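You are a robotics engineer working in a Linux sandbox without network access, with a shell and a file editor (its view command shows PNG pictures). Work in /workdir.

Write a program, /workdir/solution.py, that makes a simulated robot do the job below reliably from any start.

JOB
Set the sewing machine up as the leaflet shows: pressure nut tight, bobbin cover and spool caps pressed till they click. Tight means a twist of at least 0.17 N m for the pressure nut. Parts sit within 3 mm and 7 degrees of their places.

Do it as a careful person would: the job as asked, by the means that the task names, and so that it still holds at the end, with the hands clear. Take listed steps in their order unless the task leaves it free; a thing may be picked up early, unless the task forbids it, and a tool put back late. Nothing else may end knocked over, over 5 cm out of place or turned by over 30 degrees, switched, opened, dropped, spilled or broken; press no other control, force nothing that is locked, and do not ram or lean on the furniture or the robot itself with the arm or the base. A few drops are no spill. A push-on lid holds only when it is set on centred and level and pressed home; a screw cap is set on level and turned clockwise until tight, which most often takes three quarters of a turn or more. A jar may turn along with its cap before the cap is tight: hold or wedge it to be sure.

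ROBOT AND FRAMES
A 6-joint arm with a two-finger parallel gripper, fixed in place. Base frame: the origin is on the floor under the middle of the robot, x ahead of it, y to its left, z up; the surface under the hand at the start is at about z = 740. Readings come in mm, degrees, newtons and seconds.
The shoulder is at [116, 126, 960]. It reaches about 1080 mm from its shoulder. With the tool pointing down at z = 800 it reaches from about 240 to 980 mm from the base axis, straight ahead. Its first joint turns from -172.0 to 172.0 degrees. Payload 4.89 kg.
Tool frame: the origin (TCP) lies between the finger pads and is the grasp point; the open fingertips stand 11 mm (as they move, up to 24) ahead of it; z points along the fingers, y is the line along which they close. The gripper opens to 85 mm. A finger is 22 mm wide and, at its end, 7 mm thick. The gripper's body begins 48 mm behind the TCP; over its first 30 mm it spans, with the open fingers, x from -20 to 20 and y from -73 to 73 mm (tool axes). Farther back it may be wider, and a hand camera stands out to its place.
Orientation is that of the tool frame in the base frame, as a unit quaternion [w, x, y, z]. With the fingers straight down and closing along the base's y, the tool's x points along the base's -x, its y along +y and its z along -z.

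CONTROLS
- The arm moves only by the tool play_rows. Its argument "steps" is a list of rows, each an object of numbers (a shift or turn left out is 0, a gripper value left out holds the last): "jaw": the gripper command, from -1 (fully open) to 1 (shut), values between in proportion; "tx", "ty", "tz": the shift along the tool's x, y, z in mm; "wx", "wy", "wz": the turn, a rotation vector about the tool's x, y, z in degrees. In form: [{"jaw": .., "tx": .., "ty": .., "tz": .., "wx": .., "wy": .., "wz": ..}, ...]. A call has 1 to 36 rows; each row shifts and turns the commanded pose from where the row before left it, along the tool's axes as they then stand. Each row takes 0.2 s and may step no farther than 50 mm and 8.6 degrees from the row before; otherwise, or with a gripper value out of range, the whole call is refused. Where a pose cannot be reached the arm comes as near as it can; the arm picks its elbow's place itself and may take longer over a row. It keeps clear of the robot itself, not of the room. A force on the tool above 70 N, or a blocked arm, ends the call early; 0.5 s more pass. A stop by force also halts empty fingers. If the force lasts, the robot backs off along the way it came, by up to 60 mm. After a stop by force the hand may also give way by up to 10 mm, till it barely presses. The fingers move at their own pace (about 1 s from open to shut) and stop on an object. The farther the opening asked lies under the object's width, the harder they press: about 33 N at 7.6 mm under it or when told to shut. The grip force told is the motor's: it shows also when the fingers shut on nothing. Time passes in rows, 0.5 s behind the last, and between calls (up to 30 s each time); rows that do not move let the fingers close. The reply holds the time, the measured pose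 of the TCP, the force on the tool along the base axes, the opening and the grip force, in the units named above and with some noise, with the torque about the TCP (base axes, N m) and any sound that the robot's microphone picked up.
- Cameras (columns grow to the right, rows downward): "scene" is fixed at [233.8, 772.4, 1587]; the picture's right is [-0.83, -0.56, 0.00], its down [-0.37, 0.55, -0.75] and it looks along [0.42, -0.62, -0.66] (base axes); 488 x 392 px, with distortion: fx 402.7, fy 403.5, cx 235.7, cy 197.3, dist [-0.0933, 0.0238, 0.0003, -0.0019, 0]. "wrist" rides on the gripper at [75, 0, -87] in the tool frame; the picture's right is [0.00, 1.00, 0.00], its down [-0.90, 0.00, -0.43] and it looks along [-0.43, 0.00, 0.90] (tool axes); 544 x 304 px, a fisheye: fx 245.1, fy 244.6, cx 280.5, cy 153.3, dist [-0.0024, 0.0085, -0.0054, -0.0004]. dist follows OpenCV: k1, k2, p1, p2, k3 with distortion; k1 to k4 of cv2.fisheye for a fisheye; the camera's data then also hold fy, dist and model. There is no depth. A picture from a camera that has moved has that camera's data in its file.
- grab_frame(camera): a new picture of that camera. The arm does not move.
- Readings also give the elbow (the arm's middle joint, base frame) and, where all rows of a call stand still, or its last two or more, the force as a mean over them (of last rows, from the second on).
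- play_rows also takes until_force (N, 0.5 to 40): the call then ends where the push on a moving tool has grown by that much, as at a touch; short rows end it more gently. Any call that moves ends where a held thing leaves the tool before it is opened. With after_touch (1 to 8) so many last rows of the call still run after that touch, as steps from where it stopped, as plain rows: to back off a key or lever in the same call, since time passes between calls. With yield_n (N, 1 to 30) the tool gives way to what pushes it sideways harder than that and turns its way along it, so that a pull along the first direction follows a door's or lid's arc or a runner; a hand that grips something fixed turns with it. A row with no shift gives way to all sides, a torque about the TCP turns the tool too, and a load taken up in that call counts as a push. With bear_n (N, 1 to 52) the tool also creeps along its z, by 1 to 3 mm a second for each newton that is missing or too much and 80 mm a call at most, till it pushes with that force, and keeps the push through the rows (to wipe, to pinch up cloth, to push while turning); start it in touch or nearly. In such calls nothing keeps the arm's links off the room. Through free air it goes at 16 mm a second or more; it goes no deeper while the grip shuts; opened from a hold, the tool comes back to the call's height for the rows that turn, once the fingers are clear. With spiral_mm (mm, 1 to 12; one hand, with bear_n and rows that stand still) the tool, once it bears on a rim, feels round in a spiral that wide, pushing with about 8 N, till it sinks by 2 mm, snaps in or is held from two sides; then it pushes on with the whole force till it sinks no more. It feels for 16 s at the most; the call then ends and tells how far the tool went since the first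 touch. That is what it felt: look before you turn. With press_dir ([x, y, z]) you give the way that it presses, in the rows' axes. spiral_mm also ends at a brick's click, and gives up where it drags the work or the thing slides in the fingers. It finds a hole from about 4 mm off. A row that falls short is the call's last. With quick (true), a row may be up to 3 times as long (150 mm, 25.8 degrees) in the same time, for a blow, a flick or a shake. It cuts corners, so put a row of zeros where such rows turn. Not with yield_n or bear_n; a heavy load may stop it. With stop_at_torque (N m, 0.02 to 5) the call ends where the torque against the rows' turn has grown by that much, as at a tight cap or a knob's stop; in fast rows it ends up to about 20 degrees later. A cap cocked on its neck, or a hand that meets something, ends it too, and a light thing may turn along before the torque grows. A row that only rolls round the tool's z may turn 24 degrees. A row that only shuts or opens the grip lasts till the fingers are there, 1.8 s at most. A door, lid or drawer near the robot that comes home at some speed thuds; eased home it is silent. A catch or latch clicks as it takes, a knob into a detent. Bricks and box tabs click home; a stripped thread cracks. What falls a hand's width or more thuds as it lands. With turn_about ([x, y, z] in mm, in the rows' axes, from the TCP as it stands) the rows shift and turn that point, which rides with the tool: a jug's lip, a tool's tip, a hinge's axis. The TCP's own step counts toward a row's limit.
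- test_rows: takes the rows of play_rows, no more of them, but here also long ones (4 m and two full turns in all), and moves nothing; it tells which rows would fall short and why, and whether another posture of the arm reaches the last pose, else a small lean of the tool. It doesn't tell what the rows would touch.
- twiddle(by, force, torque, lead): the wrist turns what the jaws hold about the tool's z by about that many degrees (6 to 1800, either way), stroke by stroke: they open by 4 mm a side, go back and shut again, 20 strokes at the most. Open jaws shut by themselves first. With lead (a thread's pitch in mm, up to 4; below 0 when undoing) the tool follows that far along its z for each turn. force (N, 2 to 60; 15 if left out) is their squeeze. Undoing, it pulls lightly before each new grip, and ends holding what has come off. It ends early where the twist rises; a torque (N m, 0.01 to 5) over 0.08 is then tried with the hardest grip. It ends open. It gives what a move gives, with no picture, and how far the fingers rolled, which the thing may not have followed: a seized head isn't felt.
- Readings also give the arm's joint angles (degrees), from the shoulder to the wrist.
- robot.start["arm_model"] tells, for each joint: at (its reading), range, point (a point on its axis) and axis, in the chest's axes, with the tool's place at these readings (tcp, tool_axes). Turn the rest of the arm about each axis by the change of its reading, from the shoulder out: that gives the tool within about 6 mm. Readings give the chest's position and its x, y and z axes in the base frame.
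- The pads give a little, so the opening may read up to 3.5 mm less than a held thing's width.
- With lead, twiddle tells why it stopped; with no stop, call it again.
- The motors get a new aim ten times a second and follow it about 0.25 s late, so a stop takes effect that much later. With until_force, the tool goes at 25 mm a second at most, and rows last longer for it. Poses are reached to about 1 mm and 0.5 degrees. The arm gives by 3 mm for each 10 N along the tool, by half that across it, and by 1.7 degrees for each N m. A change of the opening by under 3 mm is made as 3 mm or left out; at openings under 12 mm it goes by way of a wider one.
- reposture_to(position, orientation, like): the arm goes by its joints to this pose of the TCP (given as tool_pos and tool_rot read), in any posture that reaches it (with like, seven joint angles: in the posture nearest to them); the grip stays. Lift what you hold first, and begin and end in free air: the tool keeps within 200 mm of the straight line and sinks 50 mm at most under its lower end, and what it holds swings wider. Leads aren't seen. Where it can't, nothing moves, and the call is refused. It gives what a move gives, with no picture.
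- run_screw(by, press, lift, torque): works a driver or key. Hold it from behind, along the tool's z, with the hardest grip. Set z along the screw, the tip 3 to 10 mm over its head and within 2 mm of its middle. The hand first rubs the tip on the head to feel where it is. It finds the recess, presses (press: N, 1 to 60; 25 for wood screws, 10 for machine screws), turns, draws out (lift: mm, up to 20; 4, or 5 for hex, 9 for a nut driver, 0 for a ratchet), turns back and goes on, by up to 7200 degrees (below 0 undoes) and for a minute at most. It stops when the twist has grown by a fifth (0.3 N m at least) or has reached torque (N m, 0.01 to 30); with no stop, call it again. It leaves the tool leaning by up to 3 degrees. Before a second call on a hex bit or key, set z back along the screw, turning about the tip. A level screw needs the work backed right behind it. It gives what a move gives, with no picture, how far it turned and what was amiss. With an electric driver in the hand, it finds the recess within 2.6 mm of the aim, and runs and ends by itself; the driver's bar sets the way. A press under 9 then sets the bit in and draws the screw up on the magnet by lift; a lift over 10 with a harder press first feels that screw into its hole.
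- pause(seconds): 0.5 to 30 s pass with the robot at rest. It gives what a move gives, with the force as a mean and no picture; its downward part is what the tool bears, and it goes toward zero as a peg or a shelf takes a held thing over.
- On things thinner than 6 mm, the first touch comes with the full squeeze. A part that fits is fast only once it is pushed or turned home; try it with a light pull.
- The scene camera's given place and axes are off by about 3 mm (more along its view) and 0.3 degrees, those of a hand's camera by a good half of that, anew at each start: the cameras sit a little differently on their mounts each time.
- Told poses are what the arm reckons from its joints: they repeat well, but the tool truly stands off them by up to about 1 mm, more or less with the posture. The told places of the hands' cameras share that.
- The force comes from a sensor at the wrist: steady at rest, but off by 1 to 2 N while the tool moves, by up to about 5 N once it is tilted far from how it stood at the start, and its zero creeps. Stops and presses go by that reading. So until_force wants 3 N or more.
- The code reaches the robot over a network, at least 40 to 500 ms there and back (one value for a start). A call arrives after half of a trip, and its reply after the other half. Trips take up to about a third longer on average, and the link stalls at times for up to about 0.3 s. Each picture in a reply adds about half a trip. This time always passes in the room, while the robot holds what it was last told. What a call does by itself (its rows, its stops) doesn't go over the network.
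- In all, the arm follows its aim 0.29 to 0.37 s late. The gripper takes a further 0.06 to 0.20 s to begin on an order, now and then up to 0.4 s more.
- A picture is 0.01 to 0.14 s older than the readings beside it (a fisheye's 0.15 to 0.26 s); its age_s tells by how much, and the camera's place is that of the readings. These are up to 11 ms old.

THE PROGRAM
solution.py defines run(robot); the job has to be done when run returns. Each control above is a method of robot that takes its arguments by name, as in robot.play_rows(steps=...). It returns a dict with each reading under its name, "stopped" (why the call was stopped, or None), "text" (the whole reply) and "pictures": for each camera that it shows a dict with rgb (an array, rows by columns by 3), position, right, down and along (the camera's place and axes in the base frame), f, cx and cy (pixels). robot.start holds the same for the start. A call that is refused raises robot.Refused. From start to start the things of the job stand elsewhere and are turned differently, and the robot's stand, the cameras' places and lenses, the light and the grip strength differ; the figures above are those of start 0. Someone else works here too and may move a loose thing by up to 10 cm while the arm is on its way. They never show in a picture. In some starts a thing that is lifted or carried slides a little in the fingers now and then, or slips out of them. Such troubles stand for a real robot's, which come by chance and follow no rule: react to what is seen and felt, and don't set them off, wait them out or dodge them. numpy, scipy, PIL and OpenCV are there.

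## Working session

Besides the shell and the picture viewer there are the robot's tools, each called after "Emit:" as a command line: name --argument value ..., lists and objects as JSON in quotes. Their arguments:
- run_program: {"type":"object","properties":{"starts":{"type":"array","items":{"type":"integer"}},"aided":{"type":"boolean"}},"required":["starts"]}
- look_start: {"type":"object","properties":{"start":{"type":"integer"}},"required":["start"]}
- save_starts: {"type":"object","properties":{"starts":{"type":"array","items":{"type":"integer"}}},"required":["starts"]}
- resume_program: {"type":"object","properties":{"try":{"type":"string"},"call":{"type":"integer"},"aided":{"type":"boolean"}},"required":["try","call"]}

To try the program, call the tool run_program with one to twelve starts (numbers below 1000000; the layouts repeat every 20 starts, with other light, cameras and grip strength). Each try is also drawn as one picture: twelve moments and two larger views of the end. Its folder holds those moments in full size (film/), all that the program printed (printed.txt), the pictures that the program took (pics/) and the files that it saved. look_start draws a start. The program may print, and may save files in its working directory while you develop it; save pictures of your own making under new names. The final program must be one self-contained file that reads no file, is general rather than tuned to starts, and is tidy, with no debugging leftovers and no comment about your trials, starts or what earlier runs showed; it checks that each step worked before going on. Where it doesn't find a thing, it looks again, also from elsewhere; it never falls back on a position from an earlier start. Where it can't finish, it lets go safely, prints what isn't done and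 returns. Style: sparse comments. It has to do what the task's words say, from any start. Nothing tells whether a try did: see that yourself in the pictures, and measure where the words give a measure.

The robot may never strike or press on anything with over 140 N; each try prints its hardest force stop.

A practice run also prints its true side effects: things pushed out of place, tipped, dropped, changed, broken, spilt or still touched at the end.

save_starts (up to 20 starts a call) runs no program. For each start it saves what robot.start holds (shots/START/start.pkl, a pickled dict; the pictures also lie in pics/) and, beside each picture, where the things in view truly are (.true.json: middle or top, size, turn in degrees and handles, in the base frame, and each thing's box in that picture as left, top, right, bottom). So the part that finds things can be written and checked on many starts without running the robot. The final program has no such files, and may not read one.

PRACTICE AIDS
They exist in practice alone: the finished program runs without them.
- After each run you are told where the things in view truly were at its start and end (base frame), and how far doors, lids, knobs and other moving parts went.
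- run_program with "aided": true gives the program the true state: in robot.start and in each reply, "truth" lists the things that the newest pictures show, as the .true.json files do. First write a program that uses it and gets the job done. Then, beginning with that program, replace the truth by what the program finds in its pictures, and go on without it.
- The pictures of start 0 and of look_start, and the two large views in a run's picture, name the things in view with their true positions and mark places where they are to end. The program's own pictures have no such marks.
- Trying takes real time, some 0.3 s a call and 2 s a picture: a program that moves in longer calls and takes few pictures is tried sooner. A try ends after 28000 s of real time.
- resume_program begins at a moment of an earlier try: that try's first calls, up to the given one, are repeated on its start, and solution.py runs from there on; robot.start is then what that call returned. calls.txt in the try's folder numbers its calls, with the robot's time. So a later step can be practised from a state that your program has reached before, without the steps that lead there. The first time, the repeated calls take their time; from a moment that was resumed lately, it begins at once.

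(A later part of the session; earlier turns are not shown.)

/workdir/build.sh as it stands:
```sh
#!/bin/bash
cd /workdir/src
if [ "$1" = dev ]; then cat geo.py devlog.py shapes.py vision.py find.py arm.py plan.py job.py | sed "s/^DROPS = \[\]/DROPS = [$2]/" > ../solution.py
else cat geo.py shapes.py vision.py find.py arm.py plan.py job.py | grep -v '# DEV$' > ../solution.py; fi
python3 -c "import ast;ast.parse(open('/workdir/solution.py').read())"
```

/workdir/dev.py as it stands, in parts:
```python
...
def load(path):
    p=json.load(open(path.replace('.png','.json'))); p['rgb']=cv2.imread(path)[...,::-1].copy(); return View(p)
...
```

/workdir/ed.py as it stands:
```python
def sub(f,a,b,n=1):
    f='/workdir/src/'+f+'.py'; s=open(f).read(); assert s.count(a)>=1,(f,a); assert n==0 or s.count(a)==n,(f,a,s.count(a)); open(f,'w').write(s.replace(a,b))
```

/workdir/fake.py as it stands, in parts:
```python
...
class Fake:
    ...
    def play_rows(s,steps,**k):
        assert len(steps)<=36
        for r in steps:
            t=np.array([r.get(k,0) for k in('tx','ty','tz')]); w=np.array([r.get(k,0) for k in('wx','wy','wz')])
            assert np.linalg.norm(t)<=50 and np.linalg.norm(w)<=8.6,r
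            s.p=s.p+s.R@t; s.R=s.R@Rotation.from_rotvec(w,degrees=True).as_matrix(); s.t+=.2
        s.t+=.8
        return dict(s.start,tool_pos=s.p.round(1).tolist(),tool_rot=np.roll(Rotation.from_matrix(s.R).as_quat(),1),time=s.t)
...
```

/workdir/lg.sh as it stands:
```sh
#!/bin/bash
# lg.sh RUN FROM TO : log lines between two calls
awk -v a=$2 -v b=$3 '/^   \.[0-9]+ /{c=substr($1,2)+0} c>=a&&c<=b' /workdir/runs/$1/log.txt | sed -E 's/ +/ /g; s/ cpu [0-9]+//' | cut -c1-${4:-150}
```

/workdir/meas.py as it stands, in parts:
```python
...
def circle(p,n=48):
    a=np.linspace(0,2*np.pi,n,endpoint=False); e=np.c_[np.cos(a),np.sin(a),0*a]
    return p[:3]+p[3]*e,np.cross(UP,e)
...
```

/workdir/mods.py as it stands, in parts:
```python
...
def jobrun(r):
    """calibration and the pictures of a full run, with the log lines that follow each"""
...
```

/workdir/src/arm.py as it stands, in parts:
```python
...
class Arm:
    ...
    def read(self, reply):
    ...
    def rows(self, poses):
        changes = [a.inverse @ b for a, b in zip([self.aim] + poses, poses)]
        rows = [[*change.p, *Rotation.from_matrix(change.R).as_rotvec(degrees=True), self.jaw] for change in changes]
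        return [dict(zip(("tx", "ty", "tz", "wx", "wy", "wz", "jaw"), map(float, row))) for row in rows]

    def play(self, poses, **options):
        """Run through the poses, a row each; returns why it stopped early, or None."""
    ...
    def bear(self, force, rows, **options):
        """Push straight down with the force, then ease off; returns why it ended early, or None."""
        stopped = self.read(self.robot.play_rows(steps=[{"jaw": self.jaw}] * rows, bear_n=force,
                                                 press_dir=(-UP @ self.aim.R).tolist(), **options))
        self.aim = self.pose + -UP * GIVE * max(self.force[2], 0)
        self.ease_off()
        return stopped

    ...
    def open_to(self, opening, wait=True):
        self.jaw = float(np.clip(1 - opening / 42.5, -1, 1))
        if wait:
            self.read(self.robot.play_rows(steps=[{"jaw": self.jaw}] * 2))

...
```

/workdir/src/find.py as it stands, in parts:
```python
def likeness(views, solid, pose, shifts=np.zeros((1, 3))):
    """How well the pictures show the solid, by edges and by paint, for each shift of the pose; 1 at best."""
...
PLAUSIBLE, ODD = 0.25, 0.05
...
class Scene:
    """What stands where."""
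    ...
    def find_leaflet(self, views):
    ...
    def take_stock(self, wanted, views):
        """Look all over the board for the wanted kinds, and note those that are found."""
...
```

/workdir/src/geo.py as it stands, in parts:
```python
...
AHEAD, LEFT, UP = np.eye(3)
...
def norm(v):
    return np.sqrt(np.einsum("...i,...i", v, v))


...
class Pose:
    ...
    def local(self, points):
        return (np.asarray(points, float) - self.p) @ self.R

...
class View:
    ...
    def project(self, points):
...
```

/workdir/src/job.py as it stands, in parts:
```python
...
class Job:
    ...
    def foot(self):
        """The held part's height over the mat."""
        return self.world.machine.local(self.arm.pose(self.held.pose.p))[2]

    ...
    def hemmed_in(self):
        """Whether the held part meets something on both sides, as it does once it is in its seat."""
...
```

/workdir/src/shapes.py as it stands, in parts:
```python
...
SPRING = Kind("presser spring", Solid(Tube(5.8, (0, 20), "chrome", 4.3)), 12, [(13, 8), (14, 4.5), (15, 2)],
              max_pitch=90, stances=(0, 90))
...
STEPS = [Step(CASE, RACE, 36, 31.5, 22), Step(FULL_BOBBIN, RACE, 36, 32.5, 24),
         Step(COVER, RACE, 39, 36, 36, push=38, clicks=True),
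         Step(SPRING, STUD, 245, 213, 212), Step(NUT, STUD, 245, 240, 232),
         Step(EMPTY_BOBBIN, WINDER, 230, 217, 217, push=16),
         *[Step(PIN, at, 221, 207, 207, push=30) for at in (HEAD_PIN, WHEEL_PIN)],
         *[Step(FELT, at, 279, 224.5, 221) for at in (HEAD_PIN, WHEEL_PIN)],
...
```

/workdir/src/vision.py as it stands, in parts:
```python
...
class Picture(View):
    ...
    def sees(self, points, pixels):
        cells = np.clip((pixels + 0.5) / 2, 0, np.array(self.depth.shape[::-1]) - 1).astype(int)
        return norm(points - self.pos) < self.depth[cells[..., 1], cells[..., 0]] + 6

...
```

```bash
cd /workdir && ./lg.sh 019_start80 376 436 170; echo ----; ./lg.sh 019_start72 99 120 150
```

```text
 .377 t984 [547.3, -343.2, 827.7] F [-0.5, -0.4, 0.1] w 85.2 0.0 
 pic 79
 > seen spool cap [ 549.1 -342.9 757.7] tilt 0.0 score 0.81
 .380 t988 [549.2, -342.5, 821.1] F [-0.4, 0.0, 0.2] w 28.1 0.0 
 pic 80
 > seen spool cap [ 549. -343.3 757.7] tilt 0.0 score 0.75
 > plan [ 0. 0. 28.98 0. 180. 0. ] 28 True 0.0
 .382 t990 [549.2, -342.6, 821.2] F [-0.2, 0.2, 0.4] w 28.1 0.1 
 .383 t994 [549.1, -342.2, 779.1] F [-0.5, -0.2, 0.3] w 28.1 0.1 
 .384 t996 [549.1, -342.1, 779.1] F [-0.3, -0.1, 0.2] w 13.6 24.4 
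 pic 81
 .386 t998 [548.8, -342.1, 804.1] F [-0.6, 0.4, -0.6] w 13.6 24.5 
 .388 t1004 [642.5, -5.7, 1080.5] F [-1.0, -0.6, -0.4] w 13.6 24.1 
 pic 82
 > held 0 spool cap [ 642.6 -6.1 1059.1] tilt 0.2 score 0.48
 > held z spool cap [ 642.6 -6.1 1058.5] tilt 0.2 score 0.39 [-0. -0.01 -0.57] 0.42
 > machine [0.16 0.03] [ 0.29 -0.02 -0. ]
 .390 t1006 [640.7, -5.4, 1080.2] F [-0.4, -0.1, -0.5] w 13.6 24.8 
 .391 t1011 [641.0, -5.3, 1058.0] F [-0.7, 0.6, 0.6] w 13.6 24.0 stopped in row 24: touch 
 .392 t1016 [640.8, -0.3, 1057.9] F [-0.4, 0.2, -0.1] w 13.6 24.4 
 .393 t1017 [640.6, -6.1, 1058.0] F [-0.1, 0.3, 0.0] w 13.6 24.0 
 > hemmed False 279.01
 .394 t1035 [637.7, -6.1, 1047.3] F [0.4, 0.1, 6.5] w 13.6 23.8 {'the tool went since the first touch': [-2.8, -0.5, -1.3]}
 .395 t1036 [637.3, -5.5, 1047.6] F [0.0, 0.0, 2.9] w 13.6 23.5 
 .396 t1041 [637.3, -1.4, 1047.9] F [-0.7, -0.9, 3.1] w 13.6 24.3 stopped in row 18: touch 
 .397 t1042 [637.4, -5.5, 1047.7] F [-0.4, -0.3, 3.9] w 13.6 24.1 
 .398 t1047 [637.4, -10.8, 1047.5] F [0.1, 1.8, 4.8] w 13.6 24.0 
 .399 t1048 [637.6, -5.2, 1047.6] F [-0.3, -0.6, 4.5] w 13.6 23.6 
 > spiral False 268.62
 .400 t1051 [637.4, -4.9, 1079.2] F [-0.6, 0.2, -0.7] w 13.6 24.0 
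 .402 t1052 [639.9, -5.0, 1078.8] F [-0.6, 0.1, -0.3] w 13.6 24.0 
 pic 83
 > held 0 spool cap [ 640.1 -5.3 1057.4] tilt 0.3 score 0.44
 > held z spool cap [ 640.1 -5.3 1057.7] tilt 0.3 score 0.37 [-0. -0.03 0.32] 0.36
 > machine [ 0.11 -0. ] [ 0.3 -0.02 -0.02]
 .404 t1054 [640.6, -5.8, 1080.6] F [-0.8, 0.2, -0.5] w 13.6 24.3 
 .405 t1060 [641.1, -5.4, 1056.5] F [-0.4, 0.4, 0.8] w 13.6 23.7 stopped in row 25: touch 
 .406 t1065 [640.9, -0.4, 1056.8] F [-1.0, 0.1, -0.4] w 13.6 24.0 
 .407 t1066 [641.4, -6.1, 1057.1] F [-0.5, 0.2, -0.5] w 13.6 24.3 
 > hemmed False 278.11
 .408 t1084 [641.3, -3.9, 1047.0] F [-0.5, -0.5, 7.8] w 13.6 23.9 {'the tool went since the first touch': [0.0, 2.4, -0.3]}
 .409 t1086 [640.7, -3.3, 1047.3] F [-0.4, -0.2, 2.4] w 13.6 24.4 
 .410 t1090 [640.1, 1.1, 1047.9] F [-0.2, -1.9, 2.1] w 13.6 24.3 
 .411 t1092 [640.6, -3.8, 1047.4] F [-0.5, 0.0, 2.0] w 13.6 24.1 
 > spiral False 268.41
 .412 t1094 [640.3, -3.6, 1079.4] F [-0.9, 0.0, -0.5] w 13.6 23.9 
 .414 t1096 [638.9, -5.4, 1079.4] F [-0.8, 0.1, -0.6] w 13.6 23.6 
 pic 84
 > held 0 spool cap [ 639.5 -5.8 1058. ] tilt 0.2 score 0.45
 > held z spool cap [ 639.5 -5.8 1059.5] tilt 0.2 score 0.43 [ 0. -0.02 1.51] 0.44
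 > machine [ 0.14 -0.08] [ 0.27 -0.21 0.04]
 .416 t1098 [642.2, -5.9, 1081.3] F [-0.6, 0.3, -0.4] w 13.6 23.6 
 .417 t1104 [642.3, -5.9, 1056.1] F [-0.8, -0.1, 0.5] w 13.6 24.1 stopped in row 25: touch 
 .418 t1108 [641.9, -0.9, 1056.4] F [-0.6, -0.1, -0.3] w 13.6 23.7 
 .419 t1110 [641.8, -6.3, 1056.3] F [-1.0, 0.3, -0.4] w 13.6 24.8 
 > hemmed False 277.31
 .420 t1128 [639.9, -6.6, 1047.0] F [0.5, 0.4, 7.7] w 13.6 23.5 {'the tool went since the first touch': [-2.4, -0.4, 0.0]}
 .421 t1129 [639.8, -6.6, 1047.3] F [0.0, 0.5, 1.0] w 13.6 23.8 
 .422 t1134 [639.0, -2.3, 1047.5] F [-0.4, -0.7, 2.2] w 13.6 24.1 
 .423 t1135 [639.5, -7.0, 1047.5] F [-0.4, 0.9, 1.8] w 13.6 23.7 
 > spiral False 268.51
 .424 t1137 [639.2, -7.0, 1079.3] F [-0.8, 0.2, -1.2] w 13.6 23.3 
 .426 t1139 [639.7, -6.0, 1080.3] F [-0.7, -0.1, -1.0] w 13.6 24.0 
 pic 85
 > held 0 spool cap [ 640.1 -6.5 1058.7] tilt 0.1 score 0.47
 > held z spool cap [ 640.1 -6.5 1059.8] tilt 0.1 score 0.43 [0. 0.01 1.11] 0.42
 > machine [ 0.16 -0.08] [ 0.3 -0.18 -0. ]
 .428 t1141 [639.7, -6.1, 1080.3] F [-1.0, 0.0, -0.9] w 13.6 24.1 
 .429 t1147 [639.8, -5.9, 1053.0] F [-1.0, 0.2, -0.5] w 13.6 24.6 
 .430 t1150 [640.6, -6.0, 1045.6] F [0.4, 0.8, 18.4] w 13.6 24.2 {'heard': 'snap'}
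 .431 t1152 [641.1, -5.7, 1045.9] F [-0.3, 0.6, 2.2] w 13.6 24.4 
 > lowered 266.91
 .432 t1153 [641.0, -5.7, 1045.5] F [-0.9, 0.0, 1.6] w 19.6 0.0 
 .433 t1155 [640.6, -5.5, 1070.0] F [-0.9, 0.5, -1.1] w 19.6 0.0 
 .435 t1157 [641.3, -5.9, 1088.2] F [-0.6, 0.0, -1.4] w 85.2 0.1 
 pic 86
 > machine [ 0.17 -0.06] [ 0.22 -0.18 0.02]
 > seated spool cap [ 641.2 -5.9 1026.2] tilt 0.0 score 0.73 0.0
----
 .99 t202 [737.9, -239.0, 850.3] F [-1.4, 0.1, 1.7] w 85.2 0.0 
 pic 27
 > machine [-0.19 -0.15] [ 0.52 -1.34 -0.01]
 > seated bobbin cover [ 726.4 -250.5 792.1] tilt 0.0 score 0.78 -0.5
 > STEP presser spring
 .102 t207 [844.0, -67.5, 829.4] F [-0.1, -0.3, 0.6] w 85.2 0.1 
 pic 28
 > seen presser spring [844.5 -68.7 759.4] tilt 0.0 score 0.57
 .105 t212 [844.4, -68.1, 820.8] F [-0.7, 0.2, 0.3] w 26.0 0.1 
 pic 29
 > seen presser spring [844.4 -68.8 759.3] tilt 0.0 score 0.51
 > plan [ 0. 0. 29.5 0. 180. 0. ] 26 True 0.0
 .107 t214 [844.4, -68.1, 820.8] F [-0.7, -0.3, 0.7] w 26.0 0.1 
 .108 t217 [844.4, -68.2, 779.1] F [-1.3, -0.4, 0.5] w 26.0 0.1 
 .109 t219 [844.4, -68.2, 779.0] F [-1.6, -0.1, 0.5] w 6.0 0.1 
 > SETBACK it isn't in the fingers as it should be
 .110 t220 [844.4, -68.2, 779.0] F [-1.3, -0.1, 0.4] w 6.0 0.0 
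 .111 t222 [844.4, -68.2, 779.1] F [-1.5, -0.1, 0.8] w 16.8 0.0 
 .112 t224 [844.3, -68.6, 808.6] F [-0.9, -0.2, 0.4] w 17.2 0.1 
 .114 t228 [844.7, -69.2, 829.7] F [-0.5, 0.1, -0.4] w 84.8 0.0 
 pic 30
 > not there -1
 > seen presser spring [ 755.1 -111.7 759.4] tilt 0.0 score 0.51
 .117 t232 [754.9, -111.2, 820.6] F [-0.5, -0.1, 0.9] w 26.0 0.0 
 pic 31
 > seen presser spring [ 755.2 -111.5 759.4] tilt 0.0 score 0.49
 > plan [ 0. 0. 29.5 0. 180. 0. ] 26 True 0.0
 .119 t234 [755.0, -111.2, 820.6] F [-0.7, -0.1, 0.3] w 26.0 0.1 
 .120 t238 [754.9, -111.3, 779.4] F [0.4, 0.1, 0.1] w 26.0 0.1 
```

```bash
cd /workdir && export OMP_NUM_THREADS=1 OPENBLAS_NUM_THREADS=1 && python3 - <<'E'
from ed import sub
sub('job','''                found = "sank" in (arm.bear(9, 3, spiral_mm=3) or "") or self.hemmed_in()
''','''                sank = "sank" in (arm.bear(9, 3, spiral_mm=3) or "") or self.foot() < step.entry - 6
                found = sank or self.hemmed_in()
''')
E
grep "stock" runs/019_start69/log.txt | cut -c1-100; ./lg.sh 019_start69 117 156 130 | grep -v "^ \."; cat > t_69.py <<'E'
from mods import *
b,m,L,view,start=jobrun('runs/019_start69'); p=np.array([124,796,760.]); print(b.local(p))
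ims=[]
for n in (2,3,4,5):
    v=view(n); q=v.project(p).round().astype(int); print(n,b.local(v.tool.p).round(),q,v.sees(p,v.project(p)),likeness([v],SPRING.solid,Pose(p-10*UP)))
    ims.append(cv2.circle(v.rgb.copy(),tuple(map(int,q)),14,(255,0,255)))
cv2.imwrite('v/a.png',np.vstack([np.hstack(ims[:2]),np.hstack(ims[2:])])[...,::-1])
E
python3 t_69.py
```

```text
  > stock spool felt [448.4 397.4 760.8] tilt 0.0 score 0.97
  > stock spool felt [497.9 347.9 760.8] tilt 0.0 score 0.95
  > stock pressure nut [238.6 836.6 757.1] tilt 0.0 score 0.70
  > stock bobbin case [ 86.  982.4 757.1] tilt 0.0 score 0.66
  > stock pink spool [544.8 295.4 771.6] tilt 0.0 score 0.65
  > stock teal spool [585.5 488.7 771.6] tilt 0.0 score 0.57
  > stock spool cap [555.3 590.5 757.6] tilt 0.0 score 0.78
  > stock spool cap [481.2 664.9 757.6] tilt 0.0 score 0.76
  > stock empty bobbin [169.2 778.6 755.9] tilt 0.0 score 0.69
  > stock full bobbin [  2.5 840.9 755.9] tilt 0.0 score 0.63
  > stock bobbin cover [ 84.7 858.8 759.9] tilt 13.2 score 0.63
  > stock spool pin [636.8 386.9 786. ] tilt 0.1 score 0.55
  > stock spool pin [579.7 330.1 786. ] tilt 0.0 score 0.39
 pic 30
 > machine [-0.01 0.22] [-0.26 -1.22 -0.09]
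 > seated bobbin cover [250.8 726.5 792.3] tilt 0.0 score 0.79 0.0
 > STEP presser spring
 pic 31
 > sweep [130. 0.] 0.33 0.17
 pic 32
 > not there 0.13
 pic 33
 > sweep [130. 0.] 0.36 0.18
 pic 34
 > sweep [ 130. -180.] 0.15 0.13
 pic 35
 > sweep [130. 180.] 0.14 0.06
 pic 36
 > sweep [-130. -0.] 0.08 0.08
 pic 37
 > sweep [-130. -180.] 0.24 0.13
 pic 38
 > sweep [-130. 180.] 0.29 0.28
 pic 39
 > not there 0.0
 > seen presser spring [125.8 796. 760.1] tilt 0.0 score 0.43
 pic 40
 > not there 0.11
 > seen presser spring [143.8 725.6 760.1] tilt 0.0 score 0.54
 pic 41
 > seen presser spring [143.8 725.5 760.1] tilt 0.0 score 0.52
 > plan [ 0. 0. 29.5 0. 180. 0. ] 26 True 0.0
 pic 42
[-32.61 266.37   9.91]
2 [-61. 320. 215.] [239 126] True [0.24]
3 [  2. 274. 214.] [274  78] True [0.25]
4 [ 56.  90. 301.] [220 -17] False [0.]
5 [  5.  21. 291.] [ 246 -159] False [0.]
```

View /workdir/v/a.png

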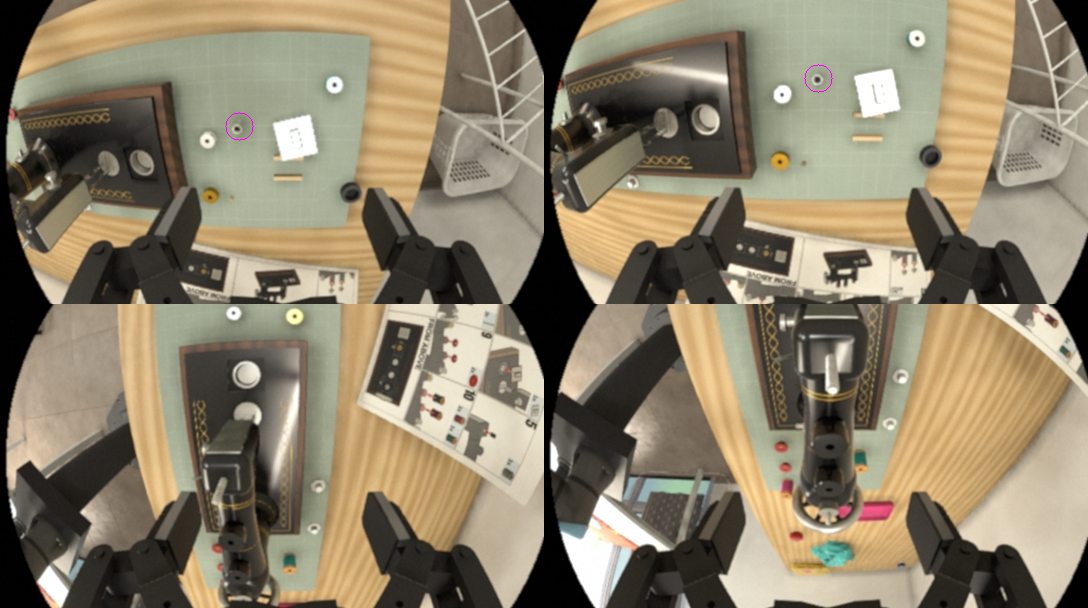

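```bash
cd /workdir && export OMP_NUM_THREADS=1 OPENBLAS_NUM_THREADS=1 && cat > t_spr.py <<'E'
from mods import *
import re,mods,multiprocessing
mods.LOG=lambda *a:None
def nums(s): return [float(x) for x in re.findall(r'-?\d+\.?\d*',s)]
R=[r for r in sorted(glob.glob('runs/01[3-9]*')) if os.path.exists(r+'/cal.pkl')]
T={}
for r in R:
    l=[l for l in open(r+'/log.txt') if 'seen presser' in l]
    if l: T.setdefault(int(r[-2:])%20,[]).append(nums(l[0])[:3])
def go(r):
    b,m,L,view,_=jobrun(r); sc=Scene(b); sc.machine=m
    last=[n for n,ls in L.items() if any(l and l.startswith('calibrated') for l in ls)][0]
    vs=[view(n) for n in range(2,last+1)]; sc.find_leaflet(vs[:3]); sc.take_stock([s.kind for s in STEPS],vs)
    c=sorted([p for p in sc.rivals if p.kind is SPRING],key=by_score)[::-1][:2]
    return r[-2:]+':'+' '.join('%.2f%s'%(p.score,'*' if norm(p.middle-np.array(T[int(r[-2:])%20])).min()<6 else '') for p in c)+' n%d'%len([p for p in sc.parts if p.kind is not SPRING])
with multiprocessing.Pool(2) as pool: print(' | '.join(pool.map(go,R)))
E
sed -i '1a import os' t_spr.py; time python3 t_spr.py
```

```text
28:0.32* -0.25 n13 | 32:0.33* 0.31 n13 | 34:0.39* 0.33 n13 | 41:0.42* 0.10 n13 | 43:0.35* 0.05 n13 | 44:0.39* 0.12 n13 | 49:0.38* 0.22 n13 | 50:0.39* 0.27 n13 | 51:0.33* 0.12 n13 | 53:0.16* 0.05 n13 | 55:0.35* 0.04 n13 | 42:0.29* 0.17 n13 | 43:0.45* 0.06 n13 | 45:0.26* 0.10 n13 | 46:0.47* -1.00 n13 | 49:0.43* 0.02 n13 | 53:0.25* -0.03 n13 | 47:0.39* 0.08 n13 | 56:0.36* 0.03 n13 | 57:0.50* 0.20 n13 | 58:0.33* -1.00 n13 | 59:0.36* 0.12 n13 | 60:0.41* 0.26 n13 | 61:0.28* 0.11 n13 | 62:0.33* 0.14 n13 | 63:0.31* 0.03 n13 | 64:0.45* 0.15 n13 | 65:0.27* -1.00 n13 | 66:0.45* -0.25 n13 | 67:0.28* -0.20 n13 | 68:0.37* 0.28 n13 | 69:0.24* 0.08 n13 | 70:0.42* 0.11 n13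 | 71:0.38* 0.23 n13 | 72:0.39* 0.19 n13 | 73:0.30* -0.04 n13 | 74:0.40* 0.33 n13 | 75:0.35* 0.10 n13 | 76:0.33* 0.11 n13 | 77:0.45* 0.01 n13 | 78:0.35* 0.10 n13 | 79:0.44* 0.09 n13 | 80:0.27* 0.17 n13
real	2m49.129s
user	4m59.516s
sys	0m1.436s
```

```bash
cd /workdir && python3 - <<'E'
from ed import sub
sub('find','''                if part.kind in wanted and part.score > PLAUSIBLE and not any(map(part.overlaps, self.parts)):
''','''                plausible = part.score > part.kind.convincing / 2 and not any(map(part.overlaps, self.parts))
                if plausible and part.kind in wanted:
''')
sub('find','PLAUSIBLE, ODD = 0.25, 0.05\n','ODD = 0.05  # the doubt about a way of lying that only a fall would lead to\n')
sub('job','best.score > PLAUSIBLE and','best.score > 0.25 and')
sub('devlog','''            arm.play(poses[:rng.integers(2, 13) if rng.random() < 0.75 else rng.integers(2, len(poses) + 1)])
            jaw = arm.jaw
            arm.open_to(job.held.kind.width + 6)
''','''            rows = arm.rows(poses[:rng.integers(min(5, len(poses)), min(len(poses), 21) + 1)])
            jaw = arm.jaw
            for row in rows[-2:]:
                row["jaw"] = 1 - (job.held.kind.width + 5) / 42.5
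            arm.read(job.robot.play_rows(steps=rows))
            arm.aim = poses[len(rows) - 1]
''')
E
bash build.sh dev '"all"'; rm -rf bak/src_020; cp -r src bak/src_020
```

```text
(no output)
```

Emit:
run_program --starts '[81,82,83,84,85,86,87,88]' --aided true

```text
start 81: the program ran to its end; ended at 1541 s after 732 calls; force stops 0; side effects: none; picture: runs/020_start81/film.png
truly, at the start (base frame, mm): bobbin case middle [646.0, 170.0, 757.0], turned 76.0 degrees; full bobbin middle [547.0, 225.0, 756.0], turned -56.0 degrees; empty bobbin middle [539.0, 114.0, 756.0], turned 33.0 degrees; presser spring middle [469.0, 21.0, 760.0], turned 4.0 degrees; spool felt middle [498.0, -335.0, 761.0], turned -90.0 degrees; teal spool middle [699.0, -429.0, 771.0], turned 16.0 degrees; spool pin middle [543.0, -475.0, 786.0], turned -90.0 degrees; spool felt middle [498.0, -405.0, 761.0], turned -90.0 degrees; pink spool middle [724.0, -224.0, 771.0], turned 74.0 degrees; bobbin cover middle [511.0, 172.0, 756.0], turned 74.0 degrees; pressure nut middle [706.0, 191.0, 757.0], turned -144.0 degrees; spool cap middle [680.0, -489.0, 757.0], turned 51.0 degrees; spool cap middle [450.0, -173.0, 757.0], turned -28.0 degrees; sewing machine middle [583.0, -92.0, 872.0], turned -90.0 degrees
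truly, at the end (base frame, mm): empty bobbin middle [591.0, -211.0, 973.0], turned -98.0 degrees; presser spring middle [592.0, -31.0, 972.0], turned 22.0 degrees; teal spool middle [592.0, -98.0, 996.0], turned -105.0 degrees; pink spool middle [592.0, -156.0, 996.0], turned 55.0 degrees; bobbin cover middle [591.0, 37.0, 793.0], turned -90.0 degrees; pressure nut middle [603.0, -11.0, 969.0], turned -166.0 degrees; spool cap middle [592.0, -155.0, 1026.0], turned 63.0 degrees; spool cap middle [592.0, -98.0, 1026.0], turned -62.0 degrees; sewing machine middle [583.0, -92.0, 872.0], turned -90.0 degrees; sewing machine board middle [583.0, -90.0, 753.0], turned -90.0 degrees
bobbin case: injected drop
full bobbin: injected drop
GAVE UP no full bobbin was found within the hand's reach
bobbin cover: injected drop
presser spring: injected drop
pressure nut: injected drop
GAVE UP no pressure nut was found within the hand's reach
empty bobbin: injected drop
spool pin: injected drop
spool pin: it isn't in the fingers as it should be
spool pin: the arm fell short
spool felt: injected drop
teal spool: injected drop
pink spool: injected drop
spool cap: injected drop
The sewing machine is set up.

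start 82: the program ran to its end; ended at 1531 s after 742 calls; force stops 0; side effects: sm nut on the floor; picture: runs/020_start82/film.png
truly, at the start (base frame, mm): bobbin case middle [528.0, 438.0, 755.0], turned 66.0 degrees; full bobbin middle [540.0, 375.0, 756.0], turned -144.0 degrees; empty bobbin middle [712.0, 320.0, 756.0], turned 139.0 degrees; presser spring middle [720.0, 529.0, 760.0], turned -85.0 degrees; spool pin middle [723.0, -275.0, 786.0], turned -90.0 degrees; spool felt middle [598.0, -135.0, 761.0], turned -90.0 degrees; teal spool middle [801.0, -160.0, 771.0], turned -136.0 degrees; spool pin middle [643.0, -275.0, 786.0], turned -90.0 degrees; spool felt middle [598.0, -205.0, 761.0], turned -90.0 degrees; pink spool middle [809.0, -294.0, 771.0], turned 32.0 degrees; bobbin cover middle [687.0, 425.0, 763.0], turned 137.0 degrees; pressure nut middle [598.0, 503.0, 757.0], turned -100.0 degrees; spool cap middle [601.0, -257.0, 757.0], turned -8.0 degrees; spool cap middle [711.0, -150.0, 757.0], turned 167.0 degrees; sewing machine middle [683.0, 108.0, 872.0], turned -90.0 degrees
truly, at the end (base frame, mm): empty bobbin middle [691.0, -11.0, 973.0], turned 104.0 degrees; presser spring middle [692.0, 169.0, 972.0], turned -76.0 degrees; spool pin middle [691.0, 103.0, 993.0], turned 131.0 degrees; spool felt middle [691.0, 103.0, 973.0], turned -18.0 degrees; teal spool middle [1109.0, 134.0, 755.0], turned 87.0 degrees; pink spool middle [692.0, 44.0, 996.0], turned 75.0 degrees; bobbin cover middle [691.0, 237.0, 793.0], turned 90.0 degrees; spool cap middle [691.0, 44.0, 1026.0], turned 22.0 degrees; spool cap middle [691.0, 103.0, 1026.0], turned -159.0 degrees; sewing machine middle [683.0, 108.0,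 872.0], turned -90.0 degrees; sewing machine board middle [683.0, 110.0, 753.0], turned -90.0 degrees
bobbin case: injected drop
full bobbin: injected drop
bobbin cover: injected drop
presser spring: injected drop
pressure nut: injected drop
GAVE UP no pressure nut was found within the hand's reach
empty bobbin: injected drop
spool pin: injected drop
spool pin: it isn't in the fingers as it should be
spool pin: it isn't in the fingers as it should be
spool felt: injected drop
teal spool: injected drop
teal spool: the hand can't get at it
GAVE UP no teal spool was found within the hand's reach
pink spool: injected drop
spool cap: injected drop
The sewing machine is set up.

start 83: the program ran to its end; ended at 1367 s after 706 calls; force stops 0; side effects: sm nut on the floor; picture: runs/020_start83/film.png
truly, at the start (base frame, mm): bobbin case middle [547.0, -266.0, 753.0], turned 37.0 degrees; full bobbin middle [829.0, -302.0, 756.0], turned -159.0 degrees; empty bobbin middle [645.0, -353.0, 756.0], turned 54.0 degrees; spool pin middle [246.0, -847.0, 786.0], turned -135.0 degrees; spool felt middle [257.0, -660.0, 761.0], turned -135.0 degrees; teal spool middle [377.0, -870.0, 771.0], turned -116.0 degrees; spool pin middle [190.0, -791.0, 786.0], turned -135.0 degrees; spool felt middle [207.0, -709.0, 761.0], turned -135.0 degrees; pink spool middle [464.0, -758.0, 771.0], turned -175.0 degrees; bobbin cover middle [786.0, -262.0, 756.0], turned 180.0 degrees; pressure nut middle [659.0, -252.0, 757.0], turned -63.0 degrees; spool cap middle [303.0, -819.0, 757.0], turned -27.0 degrees; spool cap middle [294.0, -938.0, 757.0], turned -163.0 degrees
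truly, at the end (base frame, mm): 
bobbin case: injected drop
full bobbin: injected drop
bobbin cover: injected drop
presser spring: injected drop
pressure nut: injected drop
GAVE UP no pressure nut was found within the hand's reach
empty bobbin: injected drop
spool pin: injected drop
spool felt: injected drop
teal spool: injected drop
pink spool: injected drop
pink spool: the hand can't get at it
pink spool: the hand can't get at it
GAVE UP no pink spool was found within the hand's reach
spool cap: injected drop
The sewing machine is set up.

start 84: the program ran to its end; ended at 2717 s after 1076 calls; force stops 0; side effects: none; picture: runs/020_start84/film.png
truly, at the start (base frame, mm): bobbin case middle [834.0, -163.0, 757.0], turned -167.0 degrees; full bobbin middle [545.0, -317.0, 756.0], turned 116.0 degrees; empty bobbin middle [851.0, -254.0, 756.0], turned -142.0 degrees; spool pin middle [317.0, -776.0, 786.0], turned -135.0 degrees; spool felt middle [328.0, -589.0, 761.0], turned -135.0 degrees; teal spool middle [236.0, -670.0, 771.0], turned -111.0 degrees; spool pin middle [260.0, -720.0, 786.0], turned -135.0 degrees; spool felt middle [278.0, -638.0, 761.0], turned -135.0 degrees; pink spool middle [330.0, -703.0, 771.0], turned 19.0 degrees; bobbin cover middle [721.0, -107.0, 756.0], turned 43.0 degrees; pressure nut middle [797.0, -221.0, 757.0], turned -20.0 degrees; spool cap middle [325.0, -817.0, 757.0], turned 64.0 degrees; spool cap middle [422.0, -636.0, 757.0], turned 30.0 degrees; sewing machine middle [560.0, -477.0, 872.0], turned -135.0 degrees
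truly, at the end (base frame, mm): empty bobbin middle [805.0, -303.0, 760.0], turned 13.0 degrees; spool pin middle [391.0, -601.0, 753.0], turned -80.0 degrees; teal spool middle [562.0, -487.0, 996.0], turned 150.0 degrees; pink spool middle [522.0, -529.0, 996.0], turned 131.0 degrees; bobbin cover middle [656.0, -392.0, 793.0], turned -135.0 degrees; pressure nut middle [608.0, -440.0, 989.0], turned 104.0 degrees; spool cap middle [522.0, -529.0, 1025.0], turned 95.0 degrees; spool cap middle [562.0, -487.0, 1026.0], turned -171.0 degrees; sewing machine middle [560.0, -477.0, 872.0], turned -135.0 degrees; sewing machine board middle [561.0, -476.0, 753.0], turned -135.0 degrees
bobbin case: injected drop
full bobbin: injected drop
bobbin cover: injected drop
bobbin cover: stopped in row 6: the held thing left the tool; the commanded pose is now the measured one
presser spring: injected drop
pressure nut: injected drop
GAVE UP no pressure nut was found within the hand's reach
empty bobbin: injected drop
GAVE UP no empty bobbin was found within the hand's reach
spool pin: injected drop
spool pin: the hand can't get at it
spool pin: the hand can't get at it
spool pin: stopped in row 17: the held thing left the tool; the commanded pose is now the measured one
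spool pin: the hand can't get at it
spool pin: the hand can't get at it
GAVE UP no spool pin was found within the hand's reach
spool felt: injected drop
teal spool: injected drop
pink spool: injected drop
spool cap: injected drop
spool cap: stopped in row 20: the held thing left the tool; the commanded pose is now the measured one
spool cap: no click was heard
spool cap: the hand can't get at it
GAVE UP no spool cap was found within the hand's reach
The sewing machine is set up.

start 85: the program ran to its end; ended at 1375 s after 667 calls; force stops 0; side effects: none; picture: runs/020_start85/film.png
truly, at the start (base frame, mm): bobbin case middle [485.0, -188.0, 753.0], turned -104.0 degrees; full bobbin middle [692.0, -363.0, 756.0], turned -59.0 degrees; empty bobbin middle [643.0, -334.0, 756.0], turned 174.0 degrees; presser spring middle [694.0, -92.0, 760.0], turned -29.0 degrees; spool pin middle [211.0, -741.0, 786.0], turned -135.0 degrees; spool felt middle [221.0, -554.0, 761.0], turned -135.0 degrees; teal spool middle [315.0, -752.0, 771.0], turned -111.0 degrees; spool pin middle [154.0, -684.0, 786.0], turned -135.0 degrees; spool felt middle [172.0, -603.0, 761.0], turned -135.0 degrees; pink spool middle [159.0, -795.0, 755.0], turned -40.0 degrees; bobbin cover middle [723.0, -312.0, 756.0], turned 164.0 degrees; pressure nut middle [827.0, -235.0, 757.0], turned 112.0 degrees; spool cap middle [274.0, -688.0, 757.0], turned 163.0 degrees; spool cap middle [540.0, -561.0, 757.0], turned 18.0 degrees; sewing machine middle [454.0, -442.0, 872.0], turned -135.0 degrees
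truly, at the end (base frame, mm): empty bobbin middle [375.0, -531.0, 973.0], turned 178.0 degrees; presser spring middle [501.0, -404.0, 972.0], turned 142.0 degrees; spool pin middle [455.0, -451.0, 993.0], turned -98.0 degrees; spool felt middle [455.0, -452.0, 973.0], turned 128.0 degrees; teal spool middle [602.0, -528.0, 760.0], turned -86.0 degrees; pink spool middle [414.0, -492.0, 996.0], turned -171.0 degrees; bobbin cover middle [550.0, -356.0, 793.0], turned -135.0 degrees; pressure nut middle [502.0, -404.0, 989.0], turned 154.0 degrees; spool cap middle [455.0, -451.0, 1026.0], turned -170.0 degrees; spool cap middle [415.0, -492.0, 1026.0], turned 56.0 degrees; sewing machine middle [454.0, -441.0, 872.0], turned -135.0 degrees; sewing machine board middle [455.0, -441.0, 753.0], turned -135.0 degrees
bobbin case: injected drop
full bobbin: injected drop
bobbin cover: injected drop
presser spring: injected drop
pressure nut: injected drop
empty bobbin: injected drop
spool pin: injected drop
spool felt: injected drop
teal spool: injected drop
GAVE UP no teal spool was found within the hand's reach
pink spool: injected drop
spool cap: injected drop
The sewing machine is set up.

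start 86: the program ran to its end; ended at 2282 s after 1083 calls; force stops 0; side effects: none; picture: runs/020_start86/film.png
truly, at the start (base frame, mm): bobbin case middle [631.0, -249.0, 757.0], turned -56.0 degrees; full bobbin middle [469.0, -200.0, 750.0], turned 56.0 degrees; empty bobbin middle [364.0, -306.0, 751.0], turned 101.0 degrees; spool pin middle [176.0, -776.0, 786.0], turned -135.0 degrees; spool felt middle [186.0, -589.0, 761.0], turned -135.0 degrees; teal spool middle [158.0, -535.0, 771.0], turned -4.0 degrees; spool pin middle [119.0, -720.0, 786.0], turned -135.0 degrees; spool felt middle [137.0, -638.0, 761.0], turned -135.0 degrees; pink spool middle [330.0, -771.0, 771.0], turned 74.0 degrees; bobbin cover middle [566.0, -150.0, 756.0], turned -73.0 degrees; pressure nut middle [721.0, -344.0, 757.0], turned 2.0 degrees; spool cap middle [248.0, -689.0, 757.0], turned 5.0 degrees; spool cap middle [43.0, -696.0, 757.0], turned 132.0 degrees; sewing machine middle [418.0, -477.0, 872.0], turned -135.0 degrees
truly, at the end (base frame, mm): empty bobbin middle [491.0, -163.0, 750.0], turned 27.0 degrees; presser spring middle [467.0, -439.0, 972.0], turned 156.0 degrees; teal spool middle [420.0, -486.0, 996.0], turned 60.0 degrees; pink spool middle [381.0, -528.0, 996.0], turned 53.0 degrees; bobbin cover middle [512.0, -395.0, 804.0], turned -135.0 degrees; pressure nut middle [467.0, -440.0, 989.0], turned 168.0 degrees; spool cap middle [420.0, -487.0, 1026.0], turned 12.0 degrees; spool cap middle [381.0, -528.0, 1026.0], turned 163.0 degrees; sewing machine middle [419.0, -477.0, 872.0], turned -135.0 degrees; sewing machine board middle [420.0, -476.0, 753.0], turned -135.0 degrees
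bobbin case: injected drop
GAVE UP no bobbin case was found within the hand's reach
full bobbin: injected drop
GAVE UP no full bobbin was found within the hand's reach
bobbin cover: injected drop
bobbin cover: the hand can't get at it
bobbin cover: the hand can't get at it
bobbin cover: the hand can't get at it
bobbin cover: the hand can't get at it
bobbin cover: the hand can't get at it
bobbin cover: the hand can't get at it
bobbin cover: the hand can't get at it
GAVE UP no bobbin cover was found within the hand's reach
presser spring: injected drop
pressure nut: injected drop
empty bobbin: injected drop
GAVE UP no empty bobbin was found within the hand's reach
spool pin: injected drop
spool felt: injected drop
teal spool: injected drop
teal spool: stopped in row 6: the held thing left the tool; the commanded pose is now the measured one
pink spool: injected drop
spool cap: injected drop
The sewing machine is set up.

start 87: the program ran to its end; ended at 1600 s after 746 calls; force stops 0; side effects: none; picture: runs/020_start87/film.png
truly, at the start (base frame, mm): bobbin case middle [601.0, 475.0, 757.0], turned 75.0 degrees; full bobbin middle [552.0, 479.0, 756.0], turned 60.0 degrees; empty bobbin middle [504.0, 155.0, 756.0], turned -44.0 degrees; presser spring middle [722.0, 321.0, 760.0], turned -105.0 degrees; spool pin middle [673.0, -275.0, 786.0], turned -90.0 degrees; spool felt middle [548.0, -135.0, 761.0], turned -90.0 degrees; teal spool middle [689.0, -156.0, 771.0], turned -94.0 degrees; spool pin middle [593.0, -275.0, 786.0], turned -90.0 degrees; spool felt middle [548.0, -205.0, 761.0], turned -90.0 degrees; pink spool middle [639.0, -259.0, 771.0], turned 9.0 degrees; bobbin cover middle [683.0, 508.0, 756.0], turned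 -40.0 degrees; pressure nut middle [660.0, 374.0, 757.0], turned -129.0 degrees; spool cap middle [640.0, -315.0, 757.0], turned 180.0 degrees; spool cap middle [474.0, -155.0, 753.0], turned -27.0 degrees; sewing machine middle [633.0, 108.0, 872.0], turned -90.0 degrees
truly, at the end (base frame, mm): empty bobbin middle [599.0, 35.0, 796.0], turned -62.0 degrees; presser spring middle [641.0, 168.0, 972.0], turned -52.0 degrees; teal spool middle [641.0, 103.0, 996.0], turned -45.0 degrees; spool pin middle [641.0, 45.0, 993.0], turned -61.0 degrees; spool felt middle [641.0, 45.0, 973.0], turned -28.0 degrees; pink spool middle [641.0, -37.0, 983.0], turned 32.0 degrees; bobbin cover middle [641.0, 237.0, 793.0], turned -90.0 degrees; pressure nut middle [641.0, 169.0, 989.0], turned 39.0 degrees; spool cap middle [641.0, 103.0, 1026.0], turned -140.0 degrees; spool cap middle [641.0, 45.0, 1026.0], turned -20.0 degrees; sewing machine middle [633.0, 108.0, 872.0], turned -90.0 degrees; sewing machine board middle [633.0, 110.0, 753.0], turned -90.0 degrees
bobbin case: injected drop
full bobbin: injected drop
bobbin cover: injected drop
presser spring: injected drop
pressure nut: injected drop
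empty bobbin: injected drop
empty bobbin: the hand can't get at it
GAVE UP no empty bobbin was found within the hand's reach
spool pin: injected drop
spool felt: injected drop
teal spool: injected drop
pink spool: injected drop
GAVE UP no pink spool was found within the hand's reach
spool cap: injected drop
The sewing machine is set up.

start 88: the program ran to its end; ended at 1517 s after 709 calls; force stops 0; side effects: none; picture: runs/020_start88/film.png
truly, at the start (base frame, mm): bobbin case middle [609.0, -288.0, 757.0], turned 26.0 degrees; full bobbin middle [624.0, -526.0, 756.0], turned 98.0 degrees; empty bobbin middle [758.0, -341.0, 756.0], turned -79.0 degrees; presser spring middle [434.0, -362.0, 760.0], turned 107.0 degrees; spool pin middle [246.0, -776.0, 786.0], turned -135.0 degrees; spool felt middle [257.0, -589.0, 761.0], turned -135.0 degrees; teal spool middle [371.0, -783.0, 771.0], turned 141.0 degrees; spool pin middle [190.0, -720.0, 786.0], turned -135.0 degrees; spool felt middle [207.0, -638.0, 761.0], turned -135.0 degrees; pink spool middle [180.0, -773.0, 771.0], turned 74.0 degrees; bobbin cover middle [827.0, -223.0, 756.0], turned 48.0 degrees; pressure nut middle [506.0, -280.0, 757.0], turned -81.0 degrees; spool cap middle [326.0, -685.0, 757.0], turned 58.0 degrees; spool cap middle [325.0, -822.0, 757.0], turned -20.0 degrees; sewing machine middle [489.0, -477.0, 872.0], turned -135.0 degrees
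truly, at the end (base frame, mm): empty bobbin middle [411.0, -568.0, 973.0], turned -118.0 degrees; presser spring middle [538.0, -440.0, 972.0], turned 84.0 degrees; spool felt middle [491.0, -487.0, 973.0], turned -85.0 degrees; teal spool middle [592.0, -538.0, 765.0], turned 122.0 degrees; spool pin middle [491.0, -486.0, 993.0], turned -103.0 degrees; pink spool middle [451.0, -527.0, 996.0], turned 161.0 degrees; bobbin cover middle [586.0, -392.0, 793.0], turned -135.0 degrees; pressure nut middle [538.0, -440.0, 989.0], turned 81.0 degrees; spool cap middle [491.0, -486.0, 1026.0], turned 8.0 degrees; spool cap middle [450.0, -528.0, 1026.0], turned 11.0 degrees; sewing machine middle [489.0, -477.0, 872.0], turned -135.0 degrees; sewing machine board middle [490.0, -476.0, 753.0], turned -135.0 degrees
bobbin case: injected drop
full bobbin: injected drop
bobbin cover: injected drop
presser spring: injected drop
pressure nut: injected drop
empty bobbin: injected drop
empty bobbin: the fingers met something on the way
spool pin: injected drop
spool felt: injected drop
teal spool: injected drop
teal spool: the hand can't get at it
teal spool: the hand can't get at it
GAVE UP no teal spool was found within the hand's reach
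pink spool: injected drop
spool cap: injected drop
spool cap: no click was heard
The sewing machine is set up.
```

```bash
cd /workdir; export OMP_NUM_THREADS=1 OPENBLAS_NUM_THREADS=1; cat > t_lost.py <<'E'
from mods import *
import mods
mods.LOG=lambda *a:None
def lost(prefix):
  for r in sorted(glob.glob('runs/%s*'%prefix)):
    b,m,L,view,start=jobrun(r); inj=None
    for n,ls in L.items():
        for l in ls[1:]:
            if l.startswith('INJECTED') or 'left the tool' in l: inj=(n,l[8:] if l[0]=='I' else 'real')
            if l.startswith('GAVEUP'):
                name=ls[0]; seen={}
                for k in range(inj[0]+1,n+1):
                    for t in pickle.load(open(r+'/s%03d.pkl'%k,'rb'))[0]['truth'] or []:
                        if t['name']==name: seen.setdefault((*(b.local(t['centre'])/3).round()*3,t['tilt']//3*3),[t]).append(k)
                yield r,b,m,L,view,start,name,inj,n,seen
if __name__=='__main__':
  for r,b,m,L,view,start,name,inj,n,seen in lost(sys.argv[1]):
    print(r[-2:],name,'from',inj[1],'pics',inj[0]+1,n,[(b.local(v[0]['centre']).round().astype(int).tolist(),v[0]['tilt'],len(v)-1,v[1]) for v in seen.values()][:5])
E
python3 t_lost.py 020
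```

```text
81 full bobbin from  [-25. 259. 125.] pics 21 60 [([-4, 294, 7], 180, 3, 21), ([9, 127, 65], 180, 1, 24), ([9, 115, 43], 178, 5, 25), ([10, 126, 63], 176, 1, 30), ([8, 125, 43], 160, 30, 31)]
81 pressure nut from  [  8.  58. 293.] pics 80 104 [([20, 79, 220], 0, 25, 80)]
82 pressure nut from  [  9.  59. 294.] pics 51 75 [([-457, 569, -743], 0, 25, 51)]
82 teal spool from  [  6.  -7. 349.] pics 119 145 [([426, 24, 5], 90, 27, 119)]
83 pressure nut from  [  5.  60. 295.] pics 48 72 []
83 pink spool from  [ 115. -184.  219.] pics 126 151 []
84 pressure nut from  [  8.  58. 293.] pics 51 90 [([7, 302, 12], 154, 11, 51), ([-25, 265, 7], 180, 2, 62), ([-26, 265, 7], 180, 1, 64), ([7, 60, 275], 180, 1, 65), ([6, 60, 239], 180, 25, 66)]
84 empty bobbin from  [ 42. 293. 299.] pics 94 117 [([49, 295, 10], 90, 24, 94)]
84 spool pin from real pics 138 169 [([-10, -221, 3], 90, 14, 138)]
84 spool cap from real pics 207 254 [([73, -408, 7], 0, 11, 207), ([17, -299, 9], 118, 3, 207), ([2, -296, 7], 0, 2, 210), ([2, -296, 8], 0, 1, 212), ([7, -7, 309], 0, 1, 213)]
85 teal spool from  [  7.  -8. 351.] pics 93 117 [([166, 41, 11], 73, 25, 93)]
86 bobbin case from  [  2. 184. 134.] pics 16 49 [([1, 193, 8], 0, 3, 16), ([9, 135, 71], 112, 1, 19), ([8, 134, 39], 90, 30, 20)]
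86 full bobbin from  [-82. 262.  51.] pics 53 82 [([-110, 249, 7], 0, 3, 53), ([8, 127, 65], 1, 1, 56), ([8, 128, 83], 8, 1, 57), ([5, 123, 33], 90, 25, 58)]
86 bobbin cover from  [-130.  335.  120.] pics 86 147 [([-127, 334, 7], 0, 2, 86), ([-128, 333, 8], 0, 1, 88), ([8, 128, 69], 0, 1, 89), ([7, 128, 68], 5, 1, 90), ([8, 125, 83], 4, 1, 91)]
86 empty bobbin from  [-166.   81.  120.] pics 173 195 [([-170, 271, 1], 90, 23, 173)]
87 empty bobbin from  [   6. -120.  278.] pics 66 91 [([-34, -75, 46], 180, 26, 66)]
87 pink spool from  [  8. -65. 350.] pics 132 156 [([8, -147, 233], 56, 25, 132)]
88 teal spool from  [  7.  -7. 350.] pics 101 128 [([115, 29, 15], 90, 28, 101)]
```

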